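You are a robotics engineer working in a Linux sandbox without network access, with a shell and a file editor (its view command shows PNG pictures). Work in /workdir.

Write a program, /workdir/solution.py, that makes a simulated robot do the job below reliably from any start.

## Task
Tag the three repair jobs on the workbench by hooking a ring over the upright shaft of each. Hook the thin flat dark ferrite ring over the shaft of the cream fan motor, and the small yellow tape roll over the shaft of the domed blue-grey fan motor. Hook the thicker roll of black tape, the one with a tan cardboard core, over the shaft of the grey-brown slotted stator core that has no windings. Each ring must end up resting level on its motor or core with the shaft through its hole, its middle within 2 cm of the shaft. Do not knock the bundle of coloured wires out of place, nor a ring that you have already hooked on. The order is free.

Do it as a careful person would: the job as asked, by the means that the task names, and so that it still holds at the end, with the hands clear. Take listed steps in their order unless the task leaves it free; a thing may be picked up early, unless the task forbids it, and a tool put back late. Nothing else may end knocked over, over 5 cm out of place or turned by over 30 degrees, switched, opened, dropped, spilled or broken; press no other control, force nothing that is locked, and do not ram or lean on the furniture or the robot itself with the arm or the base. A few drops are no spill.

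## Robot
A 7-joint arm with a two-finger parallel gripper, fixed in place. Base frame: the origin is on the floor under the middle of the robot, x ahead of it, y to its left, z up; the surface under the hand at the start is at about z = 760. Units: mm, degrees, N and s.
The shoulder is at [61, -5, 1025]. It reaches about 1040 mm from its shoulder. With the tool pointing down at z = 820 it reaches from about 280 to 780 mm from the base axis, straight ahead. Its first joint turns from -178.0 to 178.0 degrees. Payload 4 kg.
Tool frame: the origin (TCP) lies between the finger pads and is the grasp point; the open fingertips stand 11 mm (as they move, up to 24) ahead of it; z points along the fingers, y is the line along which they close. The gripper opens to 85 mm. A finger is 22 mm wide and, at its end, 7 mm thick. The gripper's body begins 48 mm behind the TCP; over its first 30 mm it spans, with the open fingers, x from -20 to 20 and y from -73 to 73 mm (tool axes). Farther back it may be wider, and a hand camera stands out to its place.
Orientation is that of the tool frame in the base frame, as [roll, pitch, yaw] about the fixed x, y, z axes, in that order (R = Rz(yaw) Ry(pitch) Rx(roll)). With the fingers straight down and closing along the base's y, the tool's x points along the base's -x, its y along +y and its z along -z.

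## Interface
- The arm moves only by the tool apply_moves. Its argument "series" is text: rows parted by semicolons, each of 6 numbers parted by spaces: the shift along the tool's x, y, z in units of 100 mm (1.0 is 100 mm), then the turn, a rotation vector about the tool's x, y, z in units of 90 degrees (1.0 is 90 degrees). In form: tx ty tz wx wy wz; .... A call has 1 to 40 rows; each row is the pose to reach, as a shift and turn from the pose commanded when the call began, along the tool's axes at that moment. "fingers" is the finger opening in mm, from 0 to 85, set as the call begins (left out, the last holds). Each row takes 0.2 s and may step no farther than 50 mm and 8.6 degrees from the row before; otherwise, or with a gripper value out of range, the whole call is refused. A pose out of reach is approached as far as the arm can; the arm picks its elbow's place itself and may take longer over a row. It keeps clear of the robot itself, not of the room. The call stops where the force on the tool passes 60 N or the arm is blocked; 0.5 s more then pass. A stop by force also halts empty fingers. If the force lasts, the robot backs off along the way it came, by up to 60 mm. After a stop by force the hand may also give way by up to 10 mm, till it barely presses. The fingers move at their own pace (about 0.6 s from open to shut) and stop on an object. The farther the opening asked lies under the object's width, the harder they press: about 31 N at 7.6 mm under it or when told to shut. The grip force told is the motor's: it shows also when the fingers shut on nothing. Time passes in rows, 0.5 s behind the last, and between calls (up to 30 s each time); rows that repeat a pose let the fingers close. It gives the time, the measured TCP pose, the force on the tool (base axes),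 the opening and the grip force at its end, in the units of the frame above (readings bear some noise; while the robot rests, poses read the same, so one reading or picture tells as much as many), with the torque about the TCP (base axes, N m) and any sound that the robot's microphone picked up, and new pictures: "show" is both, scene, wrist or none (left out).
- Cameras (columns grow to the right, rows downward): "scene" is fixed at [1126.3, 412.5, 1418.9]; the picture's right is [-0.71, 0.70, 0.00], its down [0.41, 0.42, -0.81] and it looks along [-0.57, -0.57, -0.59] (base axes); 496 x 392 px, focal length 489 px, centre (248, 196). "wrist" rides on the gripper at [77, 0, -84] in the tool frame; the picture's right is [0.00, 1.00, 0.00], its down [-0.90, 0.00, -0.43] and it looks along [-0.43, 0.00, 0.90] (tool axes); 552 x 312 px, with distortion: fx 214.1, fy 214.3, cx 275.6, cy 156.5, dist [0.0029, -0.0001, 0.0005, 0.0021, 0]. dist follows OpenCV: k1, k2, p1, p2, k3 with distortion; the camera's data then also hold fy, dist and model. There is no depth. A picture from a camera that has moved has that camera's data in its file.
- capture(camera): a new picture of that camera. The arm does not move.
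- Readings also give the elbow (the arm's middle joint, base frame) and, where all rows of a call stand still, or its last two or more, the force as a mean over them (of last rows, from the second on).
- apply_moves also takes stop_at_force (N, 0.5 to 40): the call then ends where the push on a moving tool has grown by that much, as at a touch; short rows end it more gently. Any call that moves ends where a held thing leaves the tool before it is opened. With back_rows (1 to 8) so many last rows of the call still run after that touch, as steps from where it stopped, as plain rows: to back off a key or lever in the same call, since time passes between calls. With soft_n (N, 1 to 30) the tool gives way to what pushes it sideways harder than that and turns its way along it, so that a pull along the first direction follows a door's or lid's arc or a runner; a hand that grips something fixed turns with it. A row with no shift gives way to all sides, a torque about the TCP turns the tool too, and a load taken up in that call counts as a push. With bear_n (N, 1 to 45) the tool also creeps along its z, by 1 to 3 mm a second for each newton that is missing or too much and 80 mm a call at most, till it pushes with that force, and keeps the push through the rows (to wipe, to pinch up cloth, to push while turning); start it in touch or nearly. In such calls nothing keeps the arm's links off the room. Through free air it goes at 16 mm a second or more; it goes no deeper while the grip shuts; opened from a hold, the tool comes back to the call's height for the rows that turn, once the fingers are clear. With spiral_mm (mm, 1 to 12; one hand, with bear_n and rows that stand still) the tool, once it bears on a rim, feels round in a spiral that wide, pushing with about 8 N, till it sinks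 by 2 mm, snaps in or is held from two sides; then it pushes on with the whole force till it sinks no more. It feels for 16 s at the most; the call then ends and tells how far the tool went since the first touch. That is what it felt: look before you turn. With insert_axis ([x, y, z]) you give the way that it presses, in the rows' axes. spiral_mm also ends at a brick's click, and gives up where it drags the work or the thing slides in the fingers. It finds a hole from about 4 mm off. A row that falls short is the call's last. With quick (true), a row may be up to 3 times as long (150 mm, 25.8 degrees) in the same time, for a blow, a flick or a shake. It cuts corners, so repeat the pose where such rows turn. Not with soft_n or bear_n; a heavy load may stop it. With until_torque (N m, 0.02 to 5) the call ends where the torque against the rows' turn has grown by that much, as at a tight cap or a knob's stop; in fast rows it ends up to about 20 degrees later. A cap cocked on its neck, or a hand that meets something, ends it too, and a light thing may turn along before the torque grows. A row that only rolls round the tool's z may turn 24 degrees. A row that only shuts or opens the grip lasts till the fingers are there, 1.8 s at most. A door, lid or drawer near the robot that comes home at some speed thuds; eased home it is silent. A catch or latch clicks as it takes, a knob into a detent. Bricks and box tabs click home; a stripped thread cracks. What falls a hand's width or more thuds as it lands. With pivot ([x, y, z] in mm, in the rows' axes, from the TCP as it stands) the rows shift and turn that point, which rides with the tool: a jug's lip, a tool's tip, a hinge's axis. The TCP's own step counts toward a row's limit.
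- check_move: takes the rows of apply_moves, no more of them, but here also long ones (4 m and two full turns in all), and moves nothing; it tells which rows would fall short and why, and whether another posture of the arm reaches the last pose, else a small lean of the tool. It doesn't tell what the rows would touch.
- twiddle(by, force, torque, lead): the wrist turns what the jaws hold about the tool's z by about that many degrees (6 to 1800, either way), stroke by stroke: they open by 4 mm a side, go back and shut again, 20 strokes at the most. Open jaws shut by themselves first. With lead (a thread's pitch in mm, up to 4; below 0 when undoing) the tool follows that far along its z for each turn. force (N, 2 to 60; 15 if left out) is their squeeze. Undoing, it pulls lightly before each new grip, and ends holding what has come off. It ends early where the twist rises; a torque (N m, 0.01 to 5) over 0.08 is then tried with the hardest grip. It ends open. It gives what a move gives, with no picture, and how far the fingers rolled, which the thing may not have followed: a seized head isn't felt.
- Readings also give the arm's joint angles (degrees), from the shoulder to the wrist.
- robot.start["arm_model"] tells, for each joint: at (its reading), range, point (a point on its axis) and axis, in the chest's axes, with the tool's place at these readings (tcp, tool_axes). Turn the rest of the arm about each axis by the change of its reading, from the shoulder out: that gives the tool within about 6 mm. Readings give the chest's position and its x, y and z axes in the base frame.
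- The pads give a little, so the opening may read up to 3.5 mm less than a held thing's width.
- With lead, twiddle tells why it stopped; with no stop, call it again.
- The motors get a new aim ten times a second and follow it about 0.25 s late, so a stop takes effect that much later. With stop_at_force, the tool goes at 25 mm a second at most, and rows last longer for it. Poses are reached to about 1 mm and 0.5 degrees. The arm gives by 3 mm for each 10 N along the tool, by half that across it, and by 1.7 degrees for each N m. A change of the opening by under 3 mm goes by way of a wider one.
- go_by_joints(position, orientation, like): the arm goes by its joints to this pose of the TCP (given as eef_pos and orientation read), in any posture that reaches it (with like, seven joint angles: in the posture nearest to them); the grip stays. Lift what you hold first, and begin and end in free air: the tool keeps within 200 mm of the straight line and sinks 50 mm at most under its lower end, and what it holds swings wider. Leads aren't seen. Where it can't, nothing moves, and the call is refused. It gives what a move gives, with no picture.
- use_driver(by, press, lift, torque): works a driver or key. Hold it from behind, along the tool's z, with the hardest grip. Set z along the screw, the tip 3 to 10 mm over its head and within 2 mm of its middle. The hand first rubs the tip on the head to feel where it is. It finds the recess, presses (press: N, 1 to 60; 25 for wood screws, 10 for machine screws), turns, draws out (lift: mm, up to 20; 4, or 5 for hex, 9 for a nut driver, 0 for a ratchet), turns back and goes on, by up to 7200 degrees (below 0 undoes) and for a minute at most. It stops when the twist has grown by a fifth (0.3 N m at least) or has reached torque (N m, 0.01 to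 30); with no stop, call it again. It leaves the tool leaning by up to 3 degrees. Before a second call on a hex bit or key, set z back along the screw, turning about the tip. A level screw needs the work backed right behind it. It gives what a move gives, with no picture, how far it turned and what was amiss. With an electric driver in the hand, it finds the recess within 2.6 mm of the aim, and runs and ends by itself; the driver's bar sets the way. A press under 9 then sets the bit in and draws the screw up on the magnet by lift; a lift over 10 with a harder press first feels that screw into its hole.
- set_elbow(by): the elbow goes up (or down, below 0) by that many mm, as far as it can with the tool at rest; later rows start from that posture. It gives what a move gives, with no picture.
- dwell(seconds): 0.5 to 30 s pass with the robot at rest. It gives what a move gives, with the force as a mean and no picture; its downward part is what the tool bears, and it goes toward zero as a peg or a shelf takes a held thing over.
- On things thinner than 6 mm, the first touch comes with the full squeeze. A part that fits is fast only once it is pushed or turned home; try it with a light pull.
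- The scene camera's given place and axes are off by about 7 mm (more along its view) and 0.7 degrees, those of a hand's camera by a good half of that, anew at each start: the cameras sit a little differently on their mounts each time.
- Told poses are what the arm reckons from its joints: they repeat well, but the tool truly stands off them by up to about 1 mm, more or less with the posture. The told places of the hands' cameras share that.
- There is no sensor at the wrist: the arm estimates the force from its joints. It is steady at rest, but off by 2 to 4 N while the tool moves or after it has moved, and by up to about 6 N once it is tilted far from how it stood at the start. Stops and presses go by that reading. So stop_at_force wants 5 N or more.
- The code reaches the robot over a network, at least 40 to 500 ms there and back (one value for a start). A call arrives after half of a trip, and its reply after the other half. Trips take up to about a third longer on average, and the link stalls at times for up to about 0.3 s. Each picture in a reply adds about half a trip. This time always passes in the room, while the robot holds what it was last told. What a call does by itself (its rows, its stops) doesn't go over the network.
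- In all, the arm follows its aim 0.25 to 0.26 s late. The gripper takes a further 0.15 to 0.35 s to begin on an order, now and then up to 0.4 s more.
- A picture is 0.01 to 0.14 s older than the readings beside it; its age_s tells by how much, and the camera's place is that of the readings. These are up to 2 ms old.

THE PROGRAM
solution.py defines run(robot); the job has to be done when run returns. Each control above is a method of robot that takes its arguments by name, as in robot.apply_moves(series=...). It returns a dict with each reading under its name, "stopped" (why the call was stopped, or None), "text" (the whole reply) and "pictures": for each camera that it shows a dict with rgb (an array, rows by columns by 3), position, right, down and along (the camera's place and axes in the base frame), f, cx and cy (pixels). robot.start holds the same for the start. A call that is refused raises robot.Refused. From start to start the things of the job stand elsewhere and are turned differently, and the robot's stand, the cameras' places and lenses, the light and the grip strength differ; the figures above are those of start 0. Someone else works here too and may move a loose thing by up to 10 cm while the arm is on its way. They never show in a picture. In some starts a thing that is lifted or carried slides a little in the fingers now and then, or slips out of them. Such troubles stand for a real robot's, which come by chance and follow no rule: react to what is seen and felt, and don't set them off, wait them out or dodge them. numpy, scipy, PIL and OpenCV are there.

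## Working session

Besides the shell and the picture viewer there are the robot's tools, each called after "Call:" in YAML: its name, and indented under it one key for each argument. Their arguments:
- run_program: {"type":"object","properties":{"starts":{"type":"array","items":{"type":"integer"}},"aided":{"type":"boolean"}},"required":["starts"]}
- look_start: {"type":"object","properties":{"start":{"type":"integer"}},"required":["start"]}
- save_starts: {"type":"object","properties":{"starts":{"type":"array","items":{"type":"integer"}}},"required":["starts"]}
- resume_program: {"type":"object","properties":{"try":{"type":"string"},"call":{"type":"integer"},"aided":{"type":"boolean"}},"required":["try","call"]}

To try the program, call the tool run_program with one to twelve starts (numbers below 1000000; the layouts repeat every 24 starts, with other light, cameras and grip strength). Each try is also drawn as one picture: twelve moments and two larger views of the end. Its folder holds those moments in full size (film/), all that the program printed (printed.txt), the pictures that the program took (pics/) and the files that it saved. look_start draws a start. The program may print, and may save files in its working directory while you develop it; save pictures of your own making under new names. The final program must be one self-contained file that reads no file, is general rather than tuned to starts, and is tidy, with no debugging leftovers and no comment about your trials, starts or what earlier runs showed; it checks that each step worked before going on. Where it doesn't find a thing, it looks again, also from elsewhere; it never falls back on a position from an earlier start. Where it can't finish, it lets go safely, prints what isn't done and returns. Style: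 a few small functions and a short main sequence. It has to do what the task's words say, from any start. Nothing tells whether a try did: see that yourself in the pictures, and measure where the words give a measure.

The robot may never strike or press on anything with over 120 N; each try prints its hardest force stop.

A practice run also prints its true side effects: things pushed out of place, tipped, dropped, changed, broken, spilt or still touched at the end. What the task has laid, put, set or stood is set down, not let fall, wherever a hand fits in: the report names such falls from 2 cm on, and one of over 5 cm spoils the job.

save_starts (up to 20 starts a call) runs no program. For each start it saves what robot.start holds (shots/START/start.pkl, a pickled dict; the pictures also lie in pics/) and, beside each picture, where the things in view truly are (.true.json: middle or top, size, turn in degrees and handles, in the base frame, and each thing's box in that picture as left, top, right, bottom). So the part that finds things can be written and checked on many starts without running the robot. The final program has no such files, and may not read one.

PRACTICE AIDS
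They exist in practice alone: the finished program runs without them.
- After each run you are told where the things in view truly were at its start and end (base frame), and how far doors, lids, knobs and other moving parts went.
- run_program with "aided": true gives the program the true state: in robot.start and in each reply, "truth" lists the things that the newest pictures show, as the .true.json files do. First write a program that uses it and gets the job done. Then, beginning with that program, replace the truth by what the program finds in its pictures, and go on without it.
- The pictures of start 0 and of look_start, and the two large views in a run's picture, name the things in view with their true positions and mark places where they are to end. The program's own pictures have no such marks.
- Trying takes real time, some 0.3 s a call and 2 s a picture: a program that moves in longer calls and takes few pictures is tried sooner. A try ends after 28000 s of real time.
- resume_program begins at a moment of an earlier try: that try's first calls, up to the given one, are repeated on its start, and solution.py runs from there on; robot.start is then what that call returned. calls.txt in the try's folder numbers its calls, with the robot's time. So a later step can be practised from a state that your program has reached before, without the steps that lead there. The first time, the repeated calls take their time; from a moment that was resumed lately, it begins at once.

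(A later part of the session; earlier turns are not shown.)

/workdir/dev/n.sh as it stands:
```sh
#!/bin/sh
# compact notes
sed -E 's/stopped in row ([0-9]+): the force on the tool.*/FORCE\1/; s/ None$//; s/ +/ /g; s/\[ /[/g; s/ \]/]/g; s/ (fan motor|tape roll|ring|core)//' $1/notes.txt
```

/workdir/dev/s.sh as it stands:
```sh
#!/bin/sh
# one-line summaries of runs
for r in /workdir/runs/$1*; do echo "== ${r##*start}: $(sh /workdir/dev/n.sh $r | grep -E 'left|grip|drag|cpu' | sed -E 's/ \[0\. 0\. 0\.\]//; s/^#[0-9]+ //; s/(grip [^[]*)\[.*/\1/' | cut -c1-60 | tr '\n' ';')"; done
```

Call:
run_program:
  starts: [9,11,12,15,17,18,19,20,21,22,38,28]

```text
start 9: the program ran to its end; ended at 256 s after 106 calls; force stops 0; side effects: none; picture: runs/012_start9/film.png
truly, at the start (base frame, mm): ferrite ring middle [755.0, 291.0, 767.0], turned 90.0 degrees; cream fan motor middle [778.0, 3.0, 809.0], turned 90.0 degrees; yellow tape roll middle [860.0, 236.0, 788.0], turned 90.0 degrees; grey fan motor middle [752.0, 169.0, 809.0], turned 90.0 degrees; insulating tape middle [590.0, 238.0, 772.0], turned 66.0 degrees; bare stator core middle [590.0, 350.0, 830.0], turned 90.0 degrees; lead wire bundle middle [798.0, 88.0, 816.0], turned 18.0 degrees; green motor cover middle [575.0, -125.0, 778.0], turned 90.0 degrees; white polybag middle [679.0, -150.0, 771.0], its own corners [[738.0, -182.0, 763.0], [724.0, -85.0, 773.0], [611.0, -100.0, 773.0], [637.0, -220.0, 768.0]], 78% lying open; grey motor cover middle [603.0, 5.0, 778.0], turned 90.0 degrees; cotton rag middle [718.0, -468.0, 761.0], its own corners [[834.0, -565.0, 762.0], [809.0, -351.0, 761.0], [610.0, -372.0, 761.0], [635.0, -588.0, 761.0]], 100% lying open
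truly, at the end (base frame, mm): ferrite ring middle [778.0, 3.0, 869.0], turned 15.0 degrees; cream fan motor middle [778.0, 3.0, 809.0], turned 90.0 degrees; yellow tape roll middle [750.0, 173.0, 871.0], turned 9.0 degrees; grey fan motor middle [752.0, 169.0, 809.0], turned 90.0 degrees; insulating tape middle [590.0, 351.0, 857.0], turned 49.0 degrees; bare stator core middle [590.0, 350.0, 830.0], turned 90.0 degrees; lead wire bundle middle [799.0, 88.0, 816.0], turned 18.0 degrees; cream motor shaft middle [778.0, 3.0, 868.0], turned to 0.0 degrees (shut 0.0, open 360.0); grey motor shaft middle [759.0, 153.0, 870.0], turned to -3.9 degrees (shut 0.0, open 360.0); grey motor cover middle [603.0, 5.0, 778.0], turned 90.0 degrees; white polybag middle [679.0, -150.0, 770.0], its own corners [[739.0, -183.0, 763.0], [724.0, -84.0, 773.0], [610.0, -100.0, 773.0], [637.0, -221.0, 768.0]], 80% lying open; cardboard sheet middle [661.0, 73.0, 762.0], turned 90.0 degrees; trade card middle [863.0, -1.0, 760.0], turned 174.0 degrees; green motor cover middle [575.0, -125.0, 778.0], turned 90.0 degrees; taped mixer shell middle [970.0, -1.0, 805.0], turned 90.0 degrees; insulating film offcut middle [830.0, 139.0, 760.0], turned 90.0 degrees
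truly, parts that move: grey motor shaft turns from 0 (shut) to 360 (open) degrees: 0.1 at the start, -4.9 to 0.1 on the way, -3.9 at the end; cream motor shaft turns from 0 (shut) to 360 (open) degrees: -0 at the start, -0 to -0 on the way, 0 at the end; green long-nose pliers handle turns from 2 (shut) to -22 (open) degrees: -0 at the start, -0 to -0 on the way, 0 at the end; paper press lever turns from 0 (shut) to 31 (open) degrees: -0 at the start, -0 to -0 on the way, -0 at the end; red wire stripper handle turns from 10 (shut) to -14 (open) degrees: 0 at the start, 0 to 0 on the way, 0 at the end; test board switch turns from 0 (shut) to 44 (open) degrees: -0 at the start, -0 to -0 on the way, -0 at the end

start 11: the program ran to its end; ended at 244 s after 93 calls; force stops 0; side effects: none; picture: runs/012_start11/film.png
truly, at the start (base frame, mm): ferrite ring middle [755.0, -109.0, 767.0], turned 90.0 degrees; cream fan motor middle [778.0, -397.0, 809.0], turned 90.0 degrees; yellow tape roll middle [860.0, -164.0, 788.0], turned 90.0 degrees; grey fan motor middle [752.0, -231.0, 809.0], turned 90.0 degrees; insulating tape middle [588.0, -247.0, 773.0], turned 132.0 degrees; bare stator core middle [590.0, -50.0, 830.0], turned 90.0 degrees; lead wire bundle middle [798.0, -312.0, 816.0], turned 18.0 degrees; grey motor cover middle [603.0, -395.0, 778.0], turned 90.0 degrees; green motor cover middle [575.0, -525.0, 778.0], turned 90.0 degrees
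truly, at the end (base frame, mm): ferrite ring middle [778.0, -397.0, 869.0], turned 141.0 degrees; cream fan motor middle [778.0, -397.0, 809.0], turned 90.0 degrees; yellow tape roll middle [750.0, -227.0, 871.0], turned 3.0 degrees; grey fan motor middle [752.0, -231.0, 809.0], turned 90.0 degrees; insulating tape middle [590.0, -51.0, 857.0], turned 166.0 degrees; bare stator core middle [590.0, -50.0, 830.0], turned 90.0 degrees; lead wire bundle middle [799.0, -312.0, 816.0], turned 18.0 degrees; cream motor shaft middle [778.0, -397.0, 868.0], turned to 0.3 degrees (shut 0.0, open 360.0); grey motor shaft middle [761.0, -246.0, 870.0], turned to 1.7 degrees (shut 0.0, open 360.0); grey motor cover middle [603.0, -395.0, 778.0], turned 90.0 degrees; cardboard sheet middle [661.0, -327.0, 762.0], turned 90.0 degrees; white polybag middle [679.0, -550.0, 770.0], its own corners [[739.0, -583.0, 763.0], [724.0, -484.0, 773.0], [610.0, -500.0, 773.0], [637.0, -621.0, 769.0]], 80% lying open; trade card middle [863.0, -401.0, 760.0], turned 174.0 degrees; green motor cover middle [575.0, -525.0, 778.0], turned 90.0 degrees; insulating film offcut middle [830.0, -261.0, 760.0], turned 90.0 degrees; taped mixer shell middle [970.0, -401.0, 805.0], turned 90.0 degrees
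truly, parts that move: grey motor shaft turns from 0 (shut) to 360 (open) degrees: 0.1 at the start, 0.1 to 1.7 on the way, 1.7 at the end; cream motor shaft turns from 0 (shut) to 360 (open) degrees: -0 at the start, -0.2 to 0.3 on the way, 0.3 at the end; green long-nose pliers handle turns from 2 (shut) to -22 (open) degrees: -0 at the start, -0 to -0 on the way, -0 at the end; paper press lever turns from 0 (shut) to 31 (open) degrees: -0 at the start, -0 to -0 on the way, -0 at the end; red wire stripper handle turns from 10 (shut) to -14 (open) degrees: 0 at the start, 0 to 0 on the way, 0 at the end; fan stand spindle turns from 0 (shut) to 360 (open) degrees: -0 at the start, -0 to -0 on the way, -0 at the end; test board switch turns from 0 (shut) to 44 (open) degrees: -0 at the start, -0 to -0 on the way, -0 at the end

start 12: the program ran to its end; ended at 282 s after 106 calls; force stops 0; side effects: none; picture: runs/012_start12/film.png
truly, at the start (base frame, mm): ferrite ring middle [755.0, 291.0, 767.0], turned 90.0 degrees; cream fan motor middle [778.0, 3.0, 809.0], turned 90.0 degrees; yellow tape roll middle [860.0, 236.0, 788.0], turned 90.0 degrees; grey fan motor middle [752.0, 169.0, 809.0], turned 90.0 degrees; insulating tape middle [603.0, 243.0, 773.0], turned 83.0 degrees; bare stator core middle [590.0, 350.0, 830.0], turned 90.0 degrees; lead wire bundle middle [798.0, 88.0, 816.0], turned 18.0 degrees; green motor cover middle [575.0, -125.0, 778.0], turned 90.0 degrees; grey motor cover middle [603.0, 5.0, 778.0], turned 90.0 degrees; white polybag middle [679.0, -150.0, 771.0], its own corners [[738.0, -182.0, 763.0], [724.0, -85.0, 773.0], [611.0, -100.0, 773.0], [637.0, -220.0, 768.0]], 78% lying open
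truly, at the end (base frame, mm): ferrite ring middle [778.0, 3.0, 869.0], turned 13.0 degrees; cream fan motor middle [778.0, 3.0, 809.0], turned 90.0 degrees; yellow tape roll middle [749.0, 173.0, 871.0], turned 8.0 degrees; grey fan motor middle [752.0, 169.0, 809.0], turned 90.0 degrees; insulating tape middle [590.0, 351.0, 857.0], turned 56.0 degrees; bare stator core middle [590.0, 350.0, 830.0], turned 90.0 degrees; lead wire bundle middle [798.0, 88.0, 816.0], turned 18.0 degrees; cream motor shaft middle [778.0, 3.0, 868.0], turned to 0.3 degrees (shut 0.0, open 360.0); grey motor shaft middle [759.0, 154.0, 870.0], turned to -1.1 degrees (shut 0.0, open 360.0); grey motor cover middle [603.0, 5.0, 778.0], turned 90.0 degrees; white polybag middle [679.0, -150.0, 770.0], its own corners [[739.0, -183.0, 763.0], [724.0, -84.0, 773.0], [609.0, -100.0, 773.0], [637.0, -221.0, 769.0]], 80% lying open; cardboard sheet middle [661.0, 73.0, 762.0], turned 90.0 degrees; trade card middle [863.0, -1.0, 760.0], turned 174.0 degrees; green motor cover middle [575.0, -125.0, 778.0], turned 90.0 degrees; insulating film offcut middle [830.0, 139.0, 760.0], turned 90.0 degrees; taped mixer shell middle [970.0, -1.0, 805.0], turned 90.0 degrees
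truly, parts that move: grey motor shaft turns from 0 (shut) to 360 (open) degrees: 0.1 at the start, -1.1 to 0.2 on the way, -1.1 at the end; cream motor shaft turns from 0 (shut) to 360 (open) degrees: -0 at the start, -0 to 0.3 on the way, 0.3 at the end; green long-nose pliers handle turns from 2 (shut) to -22 (open) degrees: -0 at the start, -0 to -0 on the way, -0 at the end; paper press lever turns from 0 (shut) to 31 (open) degrees: -0 at the start, -0 to -0 on the way, -0 at the end; red wire stripper handle turns from 10 (shut) to -14 (open) degrees: 0 at the start, 0 to 0 on the way, 0 at the end; test board switch turns from 0 (shut) to 44 (open) degrees: -0 at the start, -0 to -0 on the way, -0 at the end

start 15: the program ran to its end; ended at 271 s after 93 calls; force stops 0; side effects: none; picture: runs/012_start15/film.png
truly, at the start (base frame, mm): ferrite ring middle [755.0, -110.0, 767.0], turned 90.0 degrees; cream fan motor middle [778.0, -397.0, 809.0], turned 90.0 degrees; yellow tape roll middle [860.0, -164.0, 788.0], turned 90.0 degrees; grey fan motor middle [752.0, -231.0, 809.0], turned 90.0 degrees; insulating tape middle [617.0, -172.0, 773.0], turned 161.0 degrees; bare stator core middle [590.0, -50.0, 830.0], turned 90.0 degrees; lead wire bundle middle [798.0, -312.0, 816.0], turned 18.0 degrees; clear light bulb middle [520.0, 345.0, 871.0], turned 90.0 degrees; test board switch middle [521.0, 245.0, 816.0], turned to -0.0 degrees (shut 0.0, open 44.0); blue screw tray middle [505.0, 135.0, 771.0], turned 90.0 degrees; wooden stator holder middle [630.0, 135.0, 785.0], turned 90.0 degrees
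truly, at the end (base frame, mm): ferrite ring middle [778.0, -397.0, 869.0], turned 139.0 degrees; cream fan motor middle [778.0, -397.0, 809.0], turned 90.0 degrees; yellow tape roll middle [751.0, -227.0, 871.0], turned 18.0 degrees; grey fan motor middle [752.0, -231.0, 809.0], turned 90.0 degrees; insulating tape middle [590.0, -50.0, 857.0], turned -168.0 degrees; bare stator core middle [590.0, -50.0, 830.0], turned 90.0 degrees; lead wire bundle middle [799.0, -312.0, 816.0], turned 18.0 degrees; cream motor shaft middle [778.0, -397.0, 868.0], turned to -0.0 degrees (shut 0.0, open 360.0); grey motor shaft middle [760.0, -246.0, 870.0], turned to 0.5 degrees (shut 0.0, open 360.0); grey motor cover middle [603.0, -395.0, 778.0], turned 90.0 degrees; cardboard sheet middle [661.0, -327.0, 762.0], turned 90.0 degrees; white polybag middle [679.0, -551.0, 771.0], its own corners [[738.0, -583.0, 763.0], [724.0, -485.0, 773.0], [611.0, -500.0, 773.0], [637.0, -620.0, 768.0]], 78% lying open; trade card middle [863.0, -402.0, 760.0], turned 174.0 degrees; green motor cover middle [575.0, -525.0, 778.0], turned 90.0 degrees; insulating film offcut middle [830.0, -261.0, 760.0], turned 90.0 degrees; taped mixer shell middle [970.0, -401.0, 805.0], turned 90.0 degrees
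truly, parts that move: test board switch turns from 0 (shut) to 44 (open) degrees: -0 at the start, -0 to -0 on the way, -0 at the end; grey motor shaft turns from 0 (shut) to 360 (open) degrees: 0.1 at the start, 0.1 to 0.7 on the way, 0.5 at the end; cream motor shaft turns from 0 (shut) to 360 (open) degrees: -0 at the start, -0 to -0 on the way, -0 at the end; green long-nose pliers handle turns from 2 (shut) to -22 (open) degrees: -0 at the start, -0 to -0 on the way, -0 at the end; paper press lever turns from 0 (shut) to 31 (open) degrees: -0 at the start, -0 to -0 on the way, -0 at the end; red wire stripper handle turns from 10 (shut) to -14 (open) degrees: 0 at the start, 0 to 0 on the way, 0 at the end; fan stand spindle turns from 0 (shut) to 360 (open) degrees: -0 at the start, -0 to -0 on the way, -0 at the end

start 17: the program ran to its end; ended at 237 s after 93 calls; force stops 0; side effects: none; picture: runs/012_start17/film.png
truly, at the start (base frame, mm): ferrite ring middle [755.0, -109.0, 767.0], turned 90.0 degrees; cream fan motor middle [778.0, -397.0, 809.0], turned 90.0 degrees; yellow tape roll middle [860.0, -164.0, 788.0], turned 90.0 degrees; grey fan motor middle [752.0, -231.0, 809.0], turned 90.0 degrees; insulating tape middle [551.0, -235.0, 772.0], turned -69.0 degrees; bare stator core middle [590.0, -50.0, 830.0], turned 90.0 degrees; lead wire bundle middle [798.0, -312.0, 816.0], turned 18.0 degrees; wooden stator holder middle [590.0, -50.0, 788.0], turned 90.0 degrees; grey motor shaft middle [760.0, -246.0, 870.0], turned to 0.1 degrees (shut 0.0, open 360.0)
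truly, at the end (base frame, mm): ferrite ring middle [778.0, -397.0, 869.0], turned 142.0 degrees; cream fan motor middle [778.0, -397.0, 809.0], turned 90.0 degrees; yellow tape roll middle [751.0, -227.0, 871.0], turned 20.0 degrees; grey fan motor middle [752.0, -231.0, 809.0], turned 90.0 degrees; insulating tape middle [590.0, -50.0, 857.0], turned -33.0 degrees; bare stator core middle [590.0, -50.0, 830.0], turned 90.0 degrees; lead wire bundle middle [799.0, -312.0, 816.0], turned 18.0 degrees; cream motor shaft middle [778.0, -397.0, 868.0], turned to -0.2 degrees (shut 0.0, open 360.0); grey motor shaft middle [761.0, -246.0, 870.0], turned to 3.8 degrees (shut 0.0, open 360.0); grey motor cover middle [603.0, -395.0, 778.0], turned 90.0 degrees; cardboard sheet middle [661.0, -327.0, 762.0], turned 90.0 degrees; white polybag middle [679.0, -550.0, 770.0], its own corners [[739.0, -583.0, 763.0], [724.0, -484.0, 773.0], [610.0, -500.0, 773.0], [637.0, -620.0, 768.0]], 79% lying open; trade card middle [863.0, -401.0, 760.0], turned 174.0 degrees; green motor cover middle [575.0, -525.0, 778.0], turned 90.0 degrees; insulating film offcut middle [830.0, -261.0, 760.0], turned 90.0 degrees; taped mixer shell middle [970.0, -401.0, 805.0], turned 90.0 degrees
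truly, parts that move: grey motor shaft turns from 0 (shut) to 360 (open) degrees: 0.1 at the start, 0.1 to 3.8 on the way, 3.8 at the end; cream motor shaft turns from 0 (shut) to 360 (open) degrees: -0 at the start, -0.2 to -0 on the way, -0.2 at the end; green long-nose pliers handle turns from 2 (shut) to -22 (open) degrees: -0 at the start, -0 to -0 on the way, -0 at the end; paper press lever turns from 0 (shut) to 31 (open) degrees: -0 at the start, -0 to -0 on the way, -0 at the end; red wire stripper handle turns from 10 (shut) to -14 (open) degrees: 0 at the start, 0 to 0 on the way, 0 at the end; fan stand spindle turns from 0 (shut) to 360 (open) degrees: -0 at the start, -0 to -0 on the way, -0 at the end; test board switch turns from 0 (shut) to 44 (open) degrees: -0 at the start, -0 to -0 on the way, -0 at the end

start 18: the program ran to its end; ended at 235 s after 93 calls; force stops 0; side effects: none; picture: runs/012_start18/film.png
truly, at the start (base frame, mm): ferrite ring middle [755.0, -109.0, 767.0], turned 90.0 degrees; cream fan motor middle [778.0, -397.0, 809.0], turned 90.0 degrees; yellow tape roll middle [860.0, -164.0, 788.0], turned 90.0 degrees; grey fan motor middle [752.0, -231.0, 809.0], turned 90.0 degrees; insulating tape middle [571.0, -159.0, 772.0], turned -70.0 degrees; bare stator core middle [590.0, -50.0, 830.0], turned 90.0 degrees; lead wire bundle middle [798.0, -312.0, 816.0], turned 18.0 degrees; test board switch middle [521.0, 245.0, 816.0], turned to -0.0 degrees (shut 0.0, open 44.0); blue screw tray middle [505.0, 135.0, 771.0], turned 90.0 degrees; clear light bulb middle [520.0, 345.0, 871.0], turned 90.0 degrees; wooden stator holder middle [590.0, -50.0, 788.0], turned 90.0 degrees
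truly, at the end (base frame, mm): ferrite ring middle [778.0, -397.0, 869.0], turned 135.0 degrees; cream fan motor middle [778.0, -397.0, 809.0], turned 90.0 degrees; yellow tape roll middle [751.0, -227.0, 871.0], turned 18.0 degrees; grey fan motor middle [752.0, -231.0, 809.0], turned 90.0 degrees; insulating tape middle [590.0, -50.0, 857.0], turned -143.0 degrees; bare stator core middle [590.0, -50.0, 830.0], turned 90.0 degrees; lead wire bundle middle [799.0, -312.0, 816.0], turned 18.0 degrees; cream motor shaft middle [778.0, -397.0, 868.0], turned to -0.0 degrees (shut 0.0, open 360.0); grey motor shaft middle [760.0, -246.0, 870.0], turned to 1.0 degrees (shut 0.0, open 360.0); grey motor cover middle [603.0, -395.0, 778.0], turned 90.0 degrees; cardboard sheet middle [661.0, -327.0, 762.0], turned 90.0 degrees; white polybag middle [679.0, -550.0, 771.0], its own corners [[738.0, -582.0, 763.0], [724.0, -485.0, 773.0], [611.0, -500.0, 773.0], [638.0, -620.0, 768.0]], 78% lying open; trade card middle [863.0, -401.0, 760.0], turned 174.0 degrees; green motor cover middle [575.0, -525.0, 778.0], turned 90.0 degrees; insulating film offcut middle [830.0, -261.0, 760.0], turned 90.0 degrees; taped mixer shell middle [970.0, -401.0, 805.0], turned 90.0 degrees
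truly, parts that move: test board switch turns from 0 (shut) to 44 (open) degrees: -0 at the start, -0 to -0 on the way, -0 at the end; grey motor shaft turns from 0 (shut) to 360 (open) degrees: 0.1 at the start, 0.1 to 1 on the way, 1 at the end; cream motor shaft turns from 0 (shut) to 360 (open) degrees: -0 at the start, -0 to -0 on the way, -0 at the end; green long-nose pliers handle turns from 2 (shut) to -22 (open) degrees: -0 at the start, -0 to -0 on the way, -0 at the end; paper press lever turns from 0 (shut) to 31 (open) degrees: -0 at the start, -0 to -0 on the way, -0 at the end; red wire stripper handle turns from 10 (shut) to -14 (open) degrees: 0 at the start, 0 to 0 on the way, 0 at the end

start 19: the program ran to its end; ended at 376 s after 129 calls; force stops 0; side effects: none; picture: runs/012_start19/film.png
truly, at the start (base frame, mm): ferrite ring middle [755.0, 291.0, 767.0], turned 90.0 degrees; cream fan motor middle [778.0, 3.0, 809.0], turned 90.0 degrees; yellow tape roll middle [860.0, 236.0, 788.0], turned 90.0 degrees; grey fan motor middle [752.0, 169.0, 809.0], turned 90.0 degrees; insulating tape middle [598.0, 131.0, 773.0], turned 163.0 degrees; bare stator core middle [590.0, 350.0, 830.0], turned 90.0 degrees; lead wire bundle middle [798.0, 88.0, 816.0], turned 18.0 degrees
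truly, at the end (base frame, mm): ferrite ring middle [778.0, 3.0, 869.0], turned 15.0 degrees; cream fan motor middle [778.0, 3.0, 809.0], turned 90.0 degrees; yellow tape roll middle [751.0, 173.0, 871.0], turned 19.0 degrees; grey fan motor middle [752.0, 169.0, 809.0], turned 90.0 degrees; insulating tape middle [590.0, 351.0, 857.0], turned -174.0 degrees; bare stator core middle [590.0, 350.0, 830.0], turned 90.0 degrees; lead wire bundle middle [798.0, 88.0, 816.0], turned 18.0 degrees; cream motor shaft middle [778.0, 3.0, 868.0], turned to 0.0 degrees (shut 0.0, open 360.0); grey motor shaft middle [760.0, 154.0, 870.0], turned to 0.5 degrees (shut 0.0, open 360.0); grey motor cover middle [603.0, 5.0, 778.0], turned 90.0 degrees; white polybag middle [678.0, -150.0, 770.0], its own corners [[739.0, -183.0, 763.0], [724.0, -83.0, 773.0], [609.0, -100.0, 773.0], [636.0, -221.0, 770.0]], 81% lying open; cardboard sheet middle [661.0, 73.0, 762.0], turned 90.0 degrees; trade card middle [863.0, -1.0, 760.0], turned 174.0 degrees; green motor cover middle [575.0, -125.0, 778.0], turned 90.0 degrees; taped mixer shell middle [970.0, -1.0, 805.0], turned 90.0 degrees; insulating film offcut middle [830.0, 139.0, 760.0], turned 90.0 degrees
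truly, parts that move: grey motor shaft turns from 0 (shut) to 360 (open) degrees: 0.1 at the start, 0.1 to 0.5 on the way, 0.5 at the end; cream motor shaft turns from 0 (shut) to 360 (open) degrees: -0 at the start, -0 to -0 on the way, 0 at the end; green long-nose pliers handle turns from 2 (shut) to -22 (open) degrees: -0 at the start, -0 to -0 on the way, -0 at the end; paper press lever turns from 0 (shut) to 31 (open) degrees: -0 at the start, -0 to -0 on the way, -0 at the end; red wire stripper handle turns from 10 (shut) to -14 (open) degrees: 0 at the start, 0 to 0 on the way, 0 at the end; test board switch turns from 0 (shut) to 44 (open) degrees: -0 at the start, -0 to -0 on the way, -0 at the end
Setback: the fingers missed the black tape roll

start 20: the program ran to its end; ended at 305 s after 116 calls; force stops 0; side effects: none; picture: runs/012_start20/film.png
truly, at the start (base frame, mm): ferrite ring middle [755.0, -110.0, 767.0], turned 90.0 degrees; cream fan motor middle [778.0, -397.0, 809.0], turned 90.0 degrees; yellow tape roll middle [860.0, -164.0, 788.0], turned 90.0 degrees; grey fan motor middle [752.0, -231.0, 809.0], turned 90.0 degrees; insulating tape middle [599.0, -174.0, 773.0], turned 79.0 degrees; bare stator core middle [590.0, -50.0, 830.0], turned 90.0 degrees; lead wire bundle middle [798.0, -312.0, 816.0], turned 18.0 degrees; clear light bulb middle [520.0, 345.0, 871.0], turned 90.0 degrees; test board switch middle [521.0, 245.0, 816.0], turned to -0.0 degrees (shut 0.0, open 44.0); blue screw tray middle [505.0, 135.0, 771.0], turned 90.0 degrees
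truly, at the end (base frame, mm): ferrite ring middle [778.0, -397.0, 869.0], turned 145.0 degrees; cream fan motor middle [778.0, -397.0, 809.0], turned 90.0 degrees; yellow tape roll middle [751.0, -228.0, 871.0], turned -3.0 degrees; grey fan motor middle [752.0, -231.0, 809.0], turned 90.0 degrees; insulating tape middle [591.0, -50.0, 857.0], turned 108.0 degrees; bare stator core middle [590.0, -50.0, 830.0], turned 90.0 degrees; lead wire bundle middle [798.0, -312.0, 816.0], turned 18.0 degrees; cream motor shaft middle [778.0, -397.0, 868.0], turned to -0.0 degrees (shut 0.0, open 360.0); grey motor shaft middle [759.0, -247.0, 870.0], turned to -1.9 degrees (shut 0.0, open 360.0); grey motor cover middle [603.0, -395.0, 778.0], turned 90.0 degrees; cardboard sheet middle [661.0, -327.0, 762.0], turned 90.0 degrees; white polybag middle [679.0, -551.0, 771.0], its own corners [[738.0, -583.0, 763.0], [724.0, -485.0, 773.0], [611.0, -500.0, 773.0], [637.0, -620.0, 768.0]], 78% lying open; trade card middle [863.0, -402.0, 760.0], turned 174.0 degrees; green motor cover middle [575.0, -525.0, 778.0], turned 90.0 degrees; insulating film offcut middle [830.0, -261.0, 760.0], turned 90.0 degrees; taped mixer shell middle [970.0, -401.0, 805.0], turned 90.0 degrees
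truly, parts that move: test board switch turns from 0 (shut) to 44 (open) degrees: -0 at the start, -0 to -0 on the way, -0 at the end; grey motor shaft turns from 0 (shut) to 360 (open) degrees: 0.1 at the start, -2.1 to 0.1 on the way, -1.9 at the end; cream motor shaft turns from 0 (shut) to 360 (open) degrees: -0 at the start, -0 to -0 on the way, -0 at the end; green long-nose pliers handle turns from 2 (shut) to -22 (open) degrees: -0 at the start, -0 to -0 on the way, -0 at the end; paper press lever turns from 0 (shut) to 31 (open) degrees: -0 at the start, -0 to -0 on the way, -0 at the end; red wire stripper handle turns from 10 (shut) to -14 (open) degrees: 0 at the start, 0 to 0 on the way, 0 at the end; fan stand spindle turns from 0 (shut) to 360 (open) degrees: -0 at the start, -0 to -0 on the way, -0 at the end
Setback: the fingers missed the black tape roll

start 21: the program ran to its end; ended at 302 s after 113 calls; force stops 0; side effects: none; picture: runs/012_start21/film.png
truly, at the start (base frame, mm): ferrite ring middle [755.0, -109.0, 767.0], turned 90.0 degrees; cream fan motor middle [778.0, -397.0, 809.0], turned 90.0 degrees; yellow tape roll middle [860.0, -164.0, 788.0], turned 90.0 degrees; grey fan motor middle [752.0, -231.0, 809.0], turned 90.0 degrees; insulating tape middle [615.0, -181.0, 773.0], turned -115.0 degrees; bare stator core middle [590.0, -50.0, 830.0], turned 90.0 degrees; lead wire bundle middle [798.0, -312.0, 816.0], turned 18.0 degrees
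truly, at the end (base frame, mm): ferrite ring middle [779.0, -397.0, 869.0], turned 141.0 degrees; cream fan motor middle [778.0, -397.0, 809.0], turned 90.0 degrees; yellow tape roll middle [751.0, -227.0, 871.0], turned -2.0 degrees; grey fan motor middle [752.0, -231.0, 809.0], turned 90.0 degrees; insulating tape middle [590.0, -50.0, 857.0], turned -67.0 degrees; bare stator core middle [590.0, -50.0, 830.0], turned 90.0 degrees; lead wire bundle middle [799.0, -312.0, 816.0], turned 18.0 degrees; cream motor shaft middle [778.0, -397.0, 868.0], turned to -0.2 degrees (shut 0.0, open 360.0); grey motor shaft middle [760.0, -246.0, 870.0], turned to -0.7 degrees (shut 0.0, open 360.0); grey motor cover middle [603.0, -395.0, 778.0], turned 90.0 degrees; cardboard sheet middle [661.0, -327.0, 762.0], turned 90.0 degrees; white polybag middle [679.0, -550.0, 770.0], its own corners [[739.0, -583.0, 763.0], [724.0, -484.0, 774.0], [610.0, -500.0, 773.0], [637.0, -621.0, 769.0]], 80% lying open; trade card middle [863.0, -401.0, 760.0], turned 174.0 degrees; green motor cover middle [575.0, -525.0, 778.0], turned 90.0 degrees; insulating film offcut middle [830.0, -261.0, 760.0], turned 90.0 degrees; taped mixer shell middle [970.0, -401.0, 805.0], turned 90.0 degrees
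truly, parts that move: grey motor shaft turns from 0 (shut) to 360 (open) degrees: 0.1 at the start, -0.9 to 0.1 on the way, -0.7 at the end; cream motor shaft turns from 0 (shut) to 360 (open) degrees: -0 at the start, -0.2 to -0 on the way, -0.2 at the end; green long-nose pliers handle turns from 2 (shut) to -22 (open) degrees: -0 at the start, -0 to -0 on the way, -0 at the end; paper press lever turns from 0 (shut) to 31 (open) degrees: -0 at the start, -0 to -0 on the way, -0 at the end; red wire stripper handle turns from 10 (shut) to -14 (open) degrees: 0 at the start, 0 to 0 on the way, 0 at the end; test board switch turns from 0 (shut) to 44 (open) degrees: -0 at the start, -0 to -0 on the way, -0 at the end
Setback: stopped in row 1: the held thing left the tool; the commanded pose is now the measured one

start 22: the program ran to its end; ended at 299 s after 106 calls; force stops 0; side effects: none; picture: runs/012_start22/film.png
truly, at the start (base frame, mm): ferrite ring middle [755.0, 291.0, 767.0], turned 90.0 degrees; cream fan motor middle [778.0, 3.0, 809.0], turned 90.0 degrees; yellow tape roll middle [860.0, 236.0, 788.0], turned 90.0 degrees; grey fan motor middle [752.0, 169.0, 809.0], turned 90.0 degrees; insulating tape middle [554.0, 194.0, 772.0], turned 157.0 degrees; bare stator core middle [590.0, 350.0, 830.0], turned 90.0 degrees; lead wire bundle middle [798.0, 88.0, 816.0], turned 18.0 degrees; green motor cover middle [575.0, -125.0, 778.0], turned 90.0 degrees; grey motor cover middle [603.0, 5.0, 778.0], turned 90.0 degrees
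truly, at the end (base frame, mm): ferrite ring middle [778.0, 3.0, 869.0], turned 15.0 degrees; cream fan motor middle [778.0, 3.0, 809.0], turned 90.0 degrees; yellow tape roll middle [751.0, 173.0, 871.0], turned 13.0 degrees; grey fan motor middle [752.0, 169.0, 809.0], turned 90.0 degrees; insulating tape middle [590.0, 350.0, 857.0], turned 168.0 degrees; bare stator core middle [590.0, 350.0, 830.0], turned 90.0 degrees; lead wire bundle middle [798.0, 88.0, 816.0], turned 18.0 degrees; cream motor shaft middle [778.0, 3.0, 868.0], turned to 0.1 degrees (shut 0.0, open 360.0); grey motor shaft middle [759.0, 153.0, 870.0], turned to -3.2 degrees (shut 0.0, open 360.0); grey motor cover middle [603.0, 5.0, 778.0], turned 90.0 degrees; white polybag middle [679.0, -150.0, 770.0], its own corners [[739.0, -183.0, 763.0], [724.0, -84.0, 773.0], [610.0, -100.0, 773.0], [637.0, -221.0, 768.0]], 80% lying open; cardboard sheet middle [661.0, 73.0, 762.0], turned 90.0 degrees; trade card middle [863.0, -1.0, 760.0], turned 174.0 degrees; green motor cover middle [575.0, -125.0, 778.0], turned 90.0 degrees; taped mixer shell middle [970.0, -1.0, 805.0], turned 90.0 degrees; insulating film offcut middle [830.0, 139.0, 760.0], turned 90.0 degrees
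truly, parts that move: grey motor shaft turns from 0 (shut) to 360 (open) degrees: 0.1 at the start, -4.1 to 0.2 on the way, -3.2 at the end; cream motor shaft turns from 0 (shut) to 360 (open) degrees: -0 at the start, -0 to 0.1 on the way, 0.1 at the end; green long-nose pliers handle turns from 2 (shut) to -22 (open) degrees: -0 at the start, -0 to -0 on the way, -0 at the end; paper press lever turns from 0 (shut) to 31 (open) degrees: -0 at the start, -0 to -0 on the way, -0 at the end; red wire stripper handle turns from 10 (shut) to -14 (open) degrees: 0 at the start, 0 to 0 on the way, 0 at the end; test board switch turns from 0 (shut) to 44 (open) degrees: -0 at the start, -0 to -0 on the way, -0 at the end

start 38: the program ran to its end; ended at 287 s after 106 calls; force stops 0; side effects: none; picture: runs/012_start38/film.png
truly, at the start (base frame, mm): ferrite ring middle [290.0, -755.0, 767.0], turned 0.0 degrees; cream fan motor middle [3.0, -778.0, 809.0], turned 0.0 degrees; yellow tape roll middle [236.0, -860.0, 788.0], turned 0.0 degrees; grey fan motor middle [169.0, -752.0, 809.0], turned 0.0 degrees; insulating tape middle [171.0, -567.0, 772.0], turned 169.0 degrees; bare stator core middle [350.0, -590.0, 830.0], turned 0.0 degrees; lead wire bundle middle [88.0, -798.0, 816.0], turned -72.0 degrees; blue screw tray middle [535.0, -505.0, 771.0], turned 0.0 degrees; test board switch middle [645.0, -521.0, 816.0], turned to -0.0 degrees (shut 0.0, open 44.0); wooden stator holder middle [350.0, -590.0, 788.0], turned 0.0 degrees; clear light bulb middle [745.0, -520.0, 871.0], turned 0.0 degrees; wooden stator holder middle [535.0, -630.0, 785.0], turned 0.0 degrees
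truly, at the end (base frame, mm): ferrite ring middle [3.0, -778.0, 869.0], turned -70.0 degrees; cream fan motor middle [3.0, -778.0, 809.0], turned 0.0 degrees; yellow tape roll middle [173.0, -750.0, 871.0], turned -61.0 degrees; grey fan motor middle [169.0, -752.0, 809.0], turned 0.0 degrees; insulating tape middle [351.0, -589.0, 857.0], turned 169.0 degrees; bare stator core middle [350.0, -590.0, 830.0], turned 0.0 degrees; lead wire bundle middle [88.0, -798.0, 816.0], turned -72.0 degrees; cream motor shaft middle [3.0, -778.0, 868.0], turned to 1.4 degrees (shut 0.0, open 360.0); grey motor shaft middle [153.0, -759.0, 870.0], turned to -1.5 degrees (shut 0.0, open 360.0); grey motor cover middle [5.0, -603.0, 778.0], turned 0.0 degrees; white polybag middle [-151.0, -679.0, 770.0], its own corners [[-183.0, -739.0, 763.0], [-85.0, -724.0, 773.0], [-100.0, -610.0, 773.0], [-221.0, -637.0, 768.0]], 79% lying open; cardboard sheet middle [73.0, -661.0, 762.0], turned 0.0 degrees; trade card middle [-2.0, -863.0, 760.0], turned 84.0 degrees; green motor cover middle [-125.0, -575.0, 778.0], turned 0.0 degrees; insulating film offcut middle [139.0, -830.0, 760.0], turned 0.0 degrees; taped mixer shell middle [-1.0, -970.0, 805.0], turned 0.0 degrees
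truly, parts that move: test board switch turns from 0 (shut) to 44 (open) degrees: -0 at the start, -0 to -0 on the way, -0 at the end; grey motor shaft turns from 0 (shut) to 360 (open) degrees: 0.1 at the start, -1.5 to 0.2 on the way, -1.5 at the end; cream motor shaft turns from 0 (shut) to 360 (open) degrees: -0 at the start, -0 to 1.4 on the way, 1.4 at the end; green long-nose pliers handle turns from 2 (shut) to -22 (open) degrees: -0 at the start, -0 to -0 on the way, -0 at the end; paper press lever turns from 0 (shut) to 31 (open) degrees: -0 at the start, -0 to -0 on the way, -0 at the end; red wire stripper handle turns from 10 (shut) to -14 (open) degrees: 0 at the start, 0 to 0 on the way, 0 at the end; fan stand spindle turns from 0 (shut) to 360 (open) degrees: -0 at the start, -0 to -0 on the way, -0 at the end

start 28: the program ran to its end; ended at 251 s after 93 calls; force stops 0; side effects: none; picture: runs/012_start28/film.png
truly, at the start (base frame, mm): ferrite ring middle [805.0, 41.0, 767.0], turned 90.0 degrees; cream fan motor middle [828.0, -247.0, 809.0], turned 90.0 degrees; yellow tape roll middle [910.0, -14.0, 788.0], turned 90.0 degrees; grey fan motor middle [802.0, -81.0, 809.0], turned 90.0 degrees; insulating tape middle [607.0, -125.0, 772.0], turned 75.0 degrees; bare stator core middle [640.0, 100.0, 830.0], turned 90.0 degrees; lead wire bundle middle [848.0, -162.0, 816.0], turned 18.0 degrees
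truly, at the end (base frame, mm): ferrite ring middle [828.0, -247.0, 869.0], turned 139.0 degrees; cream fan motor middle [828.0, -247.0, 809.0], turned 90.0 degrees; yellow tape roll middle [801.0, -77.0, 871.0], turned 19.0 degrees; grey fan motor middle [802.0, -81.0, 809.0], turned 90.0 degrees; insulating tape middle [640.0, 101.0, 857.0], turned 144.0 degrees; bare stator core middle [640.0, 100.0, 830.0], turned 90.0 degrees; lead wire bundle middle [849.0, -162.0, 816.0], turned 19.0 degrees; cream motor shaft middle [828.0, -247.0, 868.0], turned to -0.2 degrees (shut 0.0, open 360.0); grey motor shaft middle [810.0, -96.0, 870.0], turned to 1.4 degrees (shut 0.0, open 360.0); grey motor cover middle [653.0, -245.0, 778.0], turned 90.0 degrees; cardboard sheet middle [711.0, -177.0, 762.0], turned 90.0 degrees; white polybag middle [729.0, -400.0, 770.0], its own corners [[789.0, -434.0, 763.0], [775.0, -333.0, 773.0], [659.0, -350.0, 773.0], [686.0, -471.0, 770.0]], 81% lying open; trade card middle [913.0, -251.0, 760.0], turned 174.0 degrees; green motor cover middle [625.0, -375.0, 778.0], turned 90.0 degrees; insulating film offcut middle [880.0, -111.0, 760.0], turned 90.0 degrees; taped mixer shell middle [1020.0, -251.0, 805.0], turned 90.0 degrees
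truly, parts that move: grey motor shaft turns from 0 (shut) to 360 (open) degrees: 0.1 at the start, 0.1 to 1.4 on the way, 1.4 at the end; cream motor shaft turns from 0 (shut) to 360 (open) degrees: -0 at the start, -0.2 to -0 on the way, -0.2 at the end; green long-nose pliers handle turns from 2 (shut) to -22 (open) degrees: -0 at the start, -0 to -0 on the way, -0 at the end; paper press lever turns from 0 (shut) to 31 (open) degrees: -0 at the start, -0 to -0 on the way, -0 at the end; red wire stripper handle turns from 10 (shut) to -14 (open) degrees: 0 at the start, 0 to 0 on the way, 0 at the end; test board switch turns from 0 (shut) to 44 (open) degrees: -0 at the start, -0 to -0 on the way, -0 at the end; fan stand spindle turns from 0 (shut) to 360 (open) degrees: -0 at the start, -0 to -0 on the way, -0 at the end
```

```bash
cd /workdir; sh dev/s.sh 012; sh dev/n.sh runs/012_start21 | cut -c1-150 | sed -n 14,60p
```

```text
== 11: grip 7.85 -78.84 25. ;left 2.07;grip 8.57 23.5 25. ;left 1.33;grip 9.45 -39.94 15. ;left 0.02;cpu 55. 390.86 33.13;
== 12: grip 0.28 82.67 15. ;drag 8. [-7.33 20. 35.];grip 8.41 79.05 10. ;left 1.67;grip 8.84 21.39 25. ;left 5.55;grip 8.95 59.11 15. ;left 0.52;cpu 61. 456.47 41.38;
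== 15: grip 7.7 -73.92 25. ;left 1.94;grip 8.73 8.44 20. ;left 0.98;grip 8.86 -37.11 15. ;left -0.31;cpu 55. 401.93 33.97;
== 17: grip 7.8 -79.05 25. ;left 1.74;grip 8.17 13.32 25. ;left 2.35;grip 9.45 -40.67 15. ;left -0.28;cpu 55. 379.57 33.94;
== 18: grip 7.65 -74.04 25. ;left 1.96;grip 8.67 8.33 20. ;left 2.28;grip 8.68 67.63 15. ;left 0.41;cpu 55. 383.46 33.65;
== 19: grip -1.15 57.62 10. ;drag 7.06 [-17.38 20. 35.];grip 8.38 74.21 10. ;left 0.83;grip 8.46 11.37 25. ;left 4.47;grip 7.55 98.62 20. ;grip 8.81 9.44 15. ;left -0.01;cpu 77. 580.77 57.09;
== 20: grip 7.4 -84.01 30. ;left 1.88;grip 8.53 23.34 25. ;left 6.41;grip 8.65 52.07 15. ;grip 9.5 -34. 15. ;left 0.16;cpu 71. 459.82 44.8;
== 21: grip 7.36 -78.94 30. ;left 2.58;grip 8.55 23.4 25. ;left 3.2;grip 8.95 -28.03 10. ;at [617.8 -180.2 949.1] [-179.9 -10. -27.8] F [0.4 0.8 1.8] ;grip 8.92 -32.94 10. ;left 0.58;cpu 66. 476.27 47.03;
== 22: grip -1.06 -47.3 25. ;drag 10.06 [-17.3 20. 35.];grip 8.57 74.28 10. ;left 1.23;grip 8.61 16.44 25. ;left 3.25;grip 9.6 21.47 15. ;left 0.03;cpu 61. 487.81 45.01;
== 28: grip 4.25 -66.96 25. ;drag 4.23 [3.04 25. 35.];left 1.42;grip 8.31 8.96 25. ;left 0.89;grip 9.15 -57.92 15. ;left 0.06;cpu 55. 417.82 35.15;
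== 38: grip -4.67 -133.04 30. ;drag 4.86 [-113.04 20. 35.];grip -1.85 -21.53 20. ;drag -inf;left 1.09;grip 4.94 -78.47 30. ;left 5.52;grip 9.4 -63.92 15. ;left 0.3;cpu 61. 455.13 41.55;
== 9: grip 0.44 82.73 15. ;drag 7.11 [-17.27 20. 35.];grip 8.54 74.42 10. ;left 1.27;grip 8.75 21.46 25. ;left 3.63;grip 9.35 49.25 15. ;left 1.61;cpu 61. 419.77 42.62;
#20 find ferrite 0.62 0.92 [755.3 -109.82 770.59 -0.76 -0.41]
#22 at [754.7 -107.5 787.1] [-180. -30. -79.] F [1.2 0.7 2.5] w 73.3 0.1
#23 at [755.1 -107.3 781.7] [-179.9 -30.1 -79.1] F [-0.7 0.2 6.7] w 74. 1.3
#25 at [755.8 -104.3 784.7] [-179.9 -30.1 -78.6] F [0.7 0.5 6.1] w 62.5 23.9
#28 find ferrite 0.42 0.96 [778.5 -395.95 912.01 0.04 -0.06]
#28 sight 0.9 [778.43 -396.61 812.7 0.01 0.01]
#30 at [773.9 -394.7 889.3] [-179.7 -30.3 -29.5] F [0.4 0.6 3.1] w 61.9 23.6 FORCE21
#30 left 2.58 [0. 0. 0.]
#31 at [773.9 -394.7 889.4] [-179.7 -30.3 -29.5] F [0.3 0.8 2.8] w 73.6 0.1
#34 find cream 0.3 0.73 [778.25 -396.57 812.96 0.01 0.01]
#34 find ferrite 0.62 0.85 [778.63 -396.71 870. -0.27 0.28]
#39 find blue-grey 0.53 0.79 [751.98 -230.71 814.07 0. 0.]
#39 beside 1576. [-5.94 19.6]
#39 placings [[10. 3.04 -58.21] [15. 5.01 -63.21] [20. 6.35 -68.21] [25. 7.82 -68.21] [30. 7.75 -68.21] [35. 7.63 -68.21] [40. 7.51 -68.21]]
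#44 find yellow 0.64 0.99 [859.96 -164.16 801.16 0.5 0.05]
#44 grip 8.55 23.4 25. [7.82 -68.21]
#45 at [841.3 -159.6 954.8] [-179.7 -25. 23.1] F [-0.5 0.1 1.5] w 53.3 0.1
#46 find yellow 0.6 0.98 [860.08 -164.02 801.95 0.25 0.07]
#48 at [857.1 -165.2 821.7] [179.9 -25.1 23.7] F [0.1 0.5 2.2] w 53.3 0.
#49 at [857.7 -165.6 811.6] [-179.6 -24.8 23.] F [0.2 -0.3 2.4] w 53.3 0.1
#51 at [857.4 -165.3 814.3] [-179.6 -24.9 23.] F [0.6 -0.4 1.4] w 42.8 23.7
#54 find yellow 0.21 0.91 [750.94 -228.07 938.35 0.05 -0.39]
#54 sight 0.82 [752.17 -231.19 812.49 0. 0.]
#56 at [749.2 -224.4 898.8] [179.9 -25.4 -68.4] F [0.5 -0.5 1.7] w 42.8 23.4 FORCE25
#56 left 3.2 [0. 0. 0.]
#57 at [750.2 -224.8 899.5] [-179.6 -25.2 -68.6] F [0.2 -1. 2.] w 53.6 0.
#60 find blue-grey 0.48 0.8 [752.2 -230.73 814.16 0. 0.]
#60 find yellow 0.59 0.95 [750.97 -226.78 884.67 -1.66 -0.35]
#65 find stator 0.44 0.88 [590.3 -49.75 846.49 -0. -0.]
#65 beside 0. 0.
#65 placings [[10. 9.35 -5.36] [15. 9.6 -5.36] [20. 9.35 -5.36] [25. 9.1 -5.36] [30. 8.85 -5.36] [35. 8.6 -5.36] [40. 8.35 -5.36]]
#70 find black 0.75 0.99 [615.19 -180.77 780.74 0.09 -0.27]
#70 grip 8.95 -28.03 10. [9.35 -5.36]
#71 at [619. -182.1 955.2] [179.9 -10.3 -27.7] F [0.5 0.5 1.4] w 72.4 0.1
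#72 find black 0.71 0.99 [615.16 -180.47 780.7 0.2 0.22]
#74 at [618.8 -182.1 795.] [179.9 -9.8 -28.2] F [-0.7 -0.9 2.1] w 72.4 0.
#75 at [618.9 -182.4 785.5] [179.9 -9.9 -27.7] F [-0.7 -0.6 3.1] w 72.4 0.1
#77 at [618.3 -182.1 789.3] [179.9 -9.9 -27.7] F [-0.1 -0.2 2.1] w 61.9 23.9
#78 at [617.4 -182.2 949.5] [180. -10.1 -27.8] F [1.6 0.1 1.4] w 50.4 0.1
#79 at [617.8 -180.2 949.1] [-179.9 -10. -27.8] F [0.4 0.8 1.8] w 50.4 0. stopped in row 1: the held thing left the tool; the commanded pose is now th
#80 at [617.5 -181.8 949.3] [180. -10. -27.9] F [-0.2 0.1 1.4] w 72.4 0.2
#85 find stator 0.44 0.88 [590.2 -49.77 846.39 -0. -0.]
#85 beside 0. 0.
#85 placings [[10. 9.35 -5.36] [15. 9.6 -5.36] [20. 9.35 -5.36] [25. 9.1 -5.36] [30. 8.85 -5.36] [35. 8.6 -5.36] [40. 8.35 -5.36]]
#90 find black 0.01 0. nan
#90 find black 0.72 0.98 [613.87 -179.32 780.77 0.01 -0.1]
#90 grip 8.92 -32.94 10. [9.35 -5.36]
```

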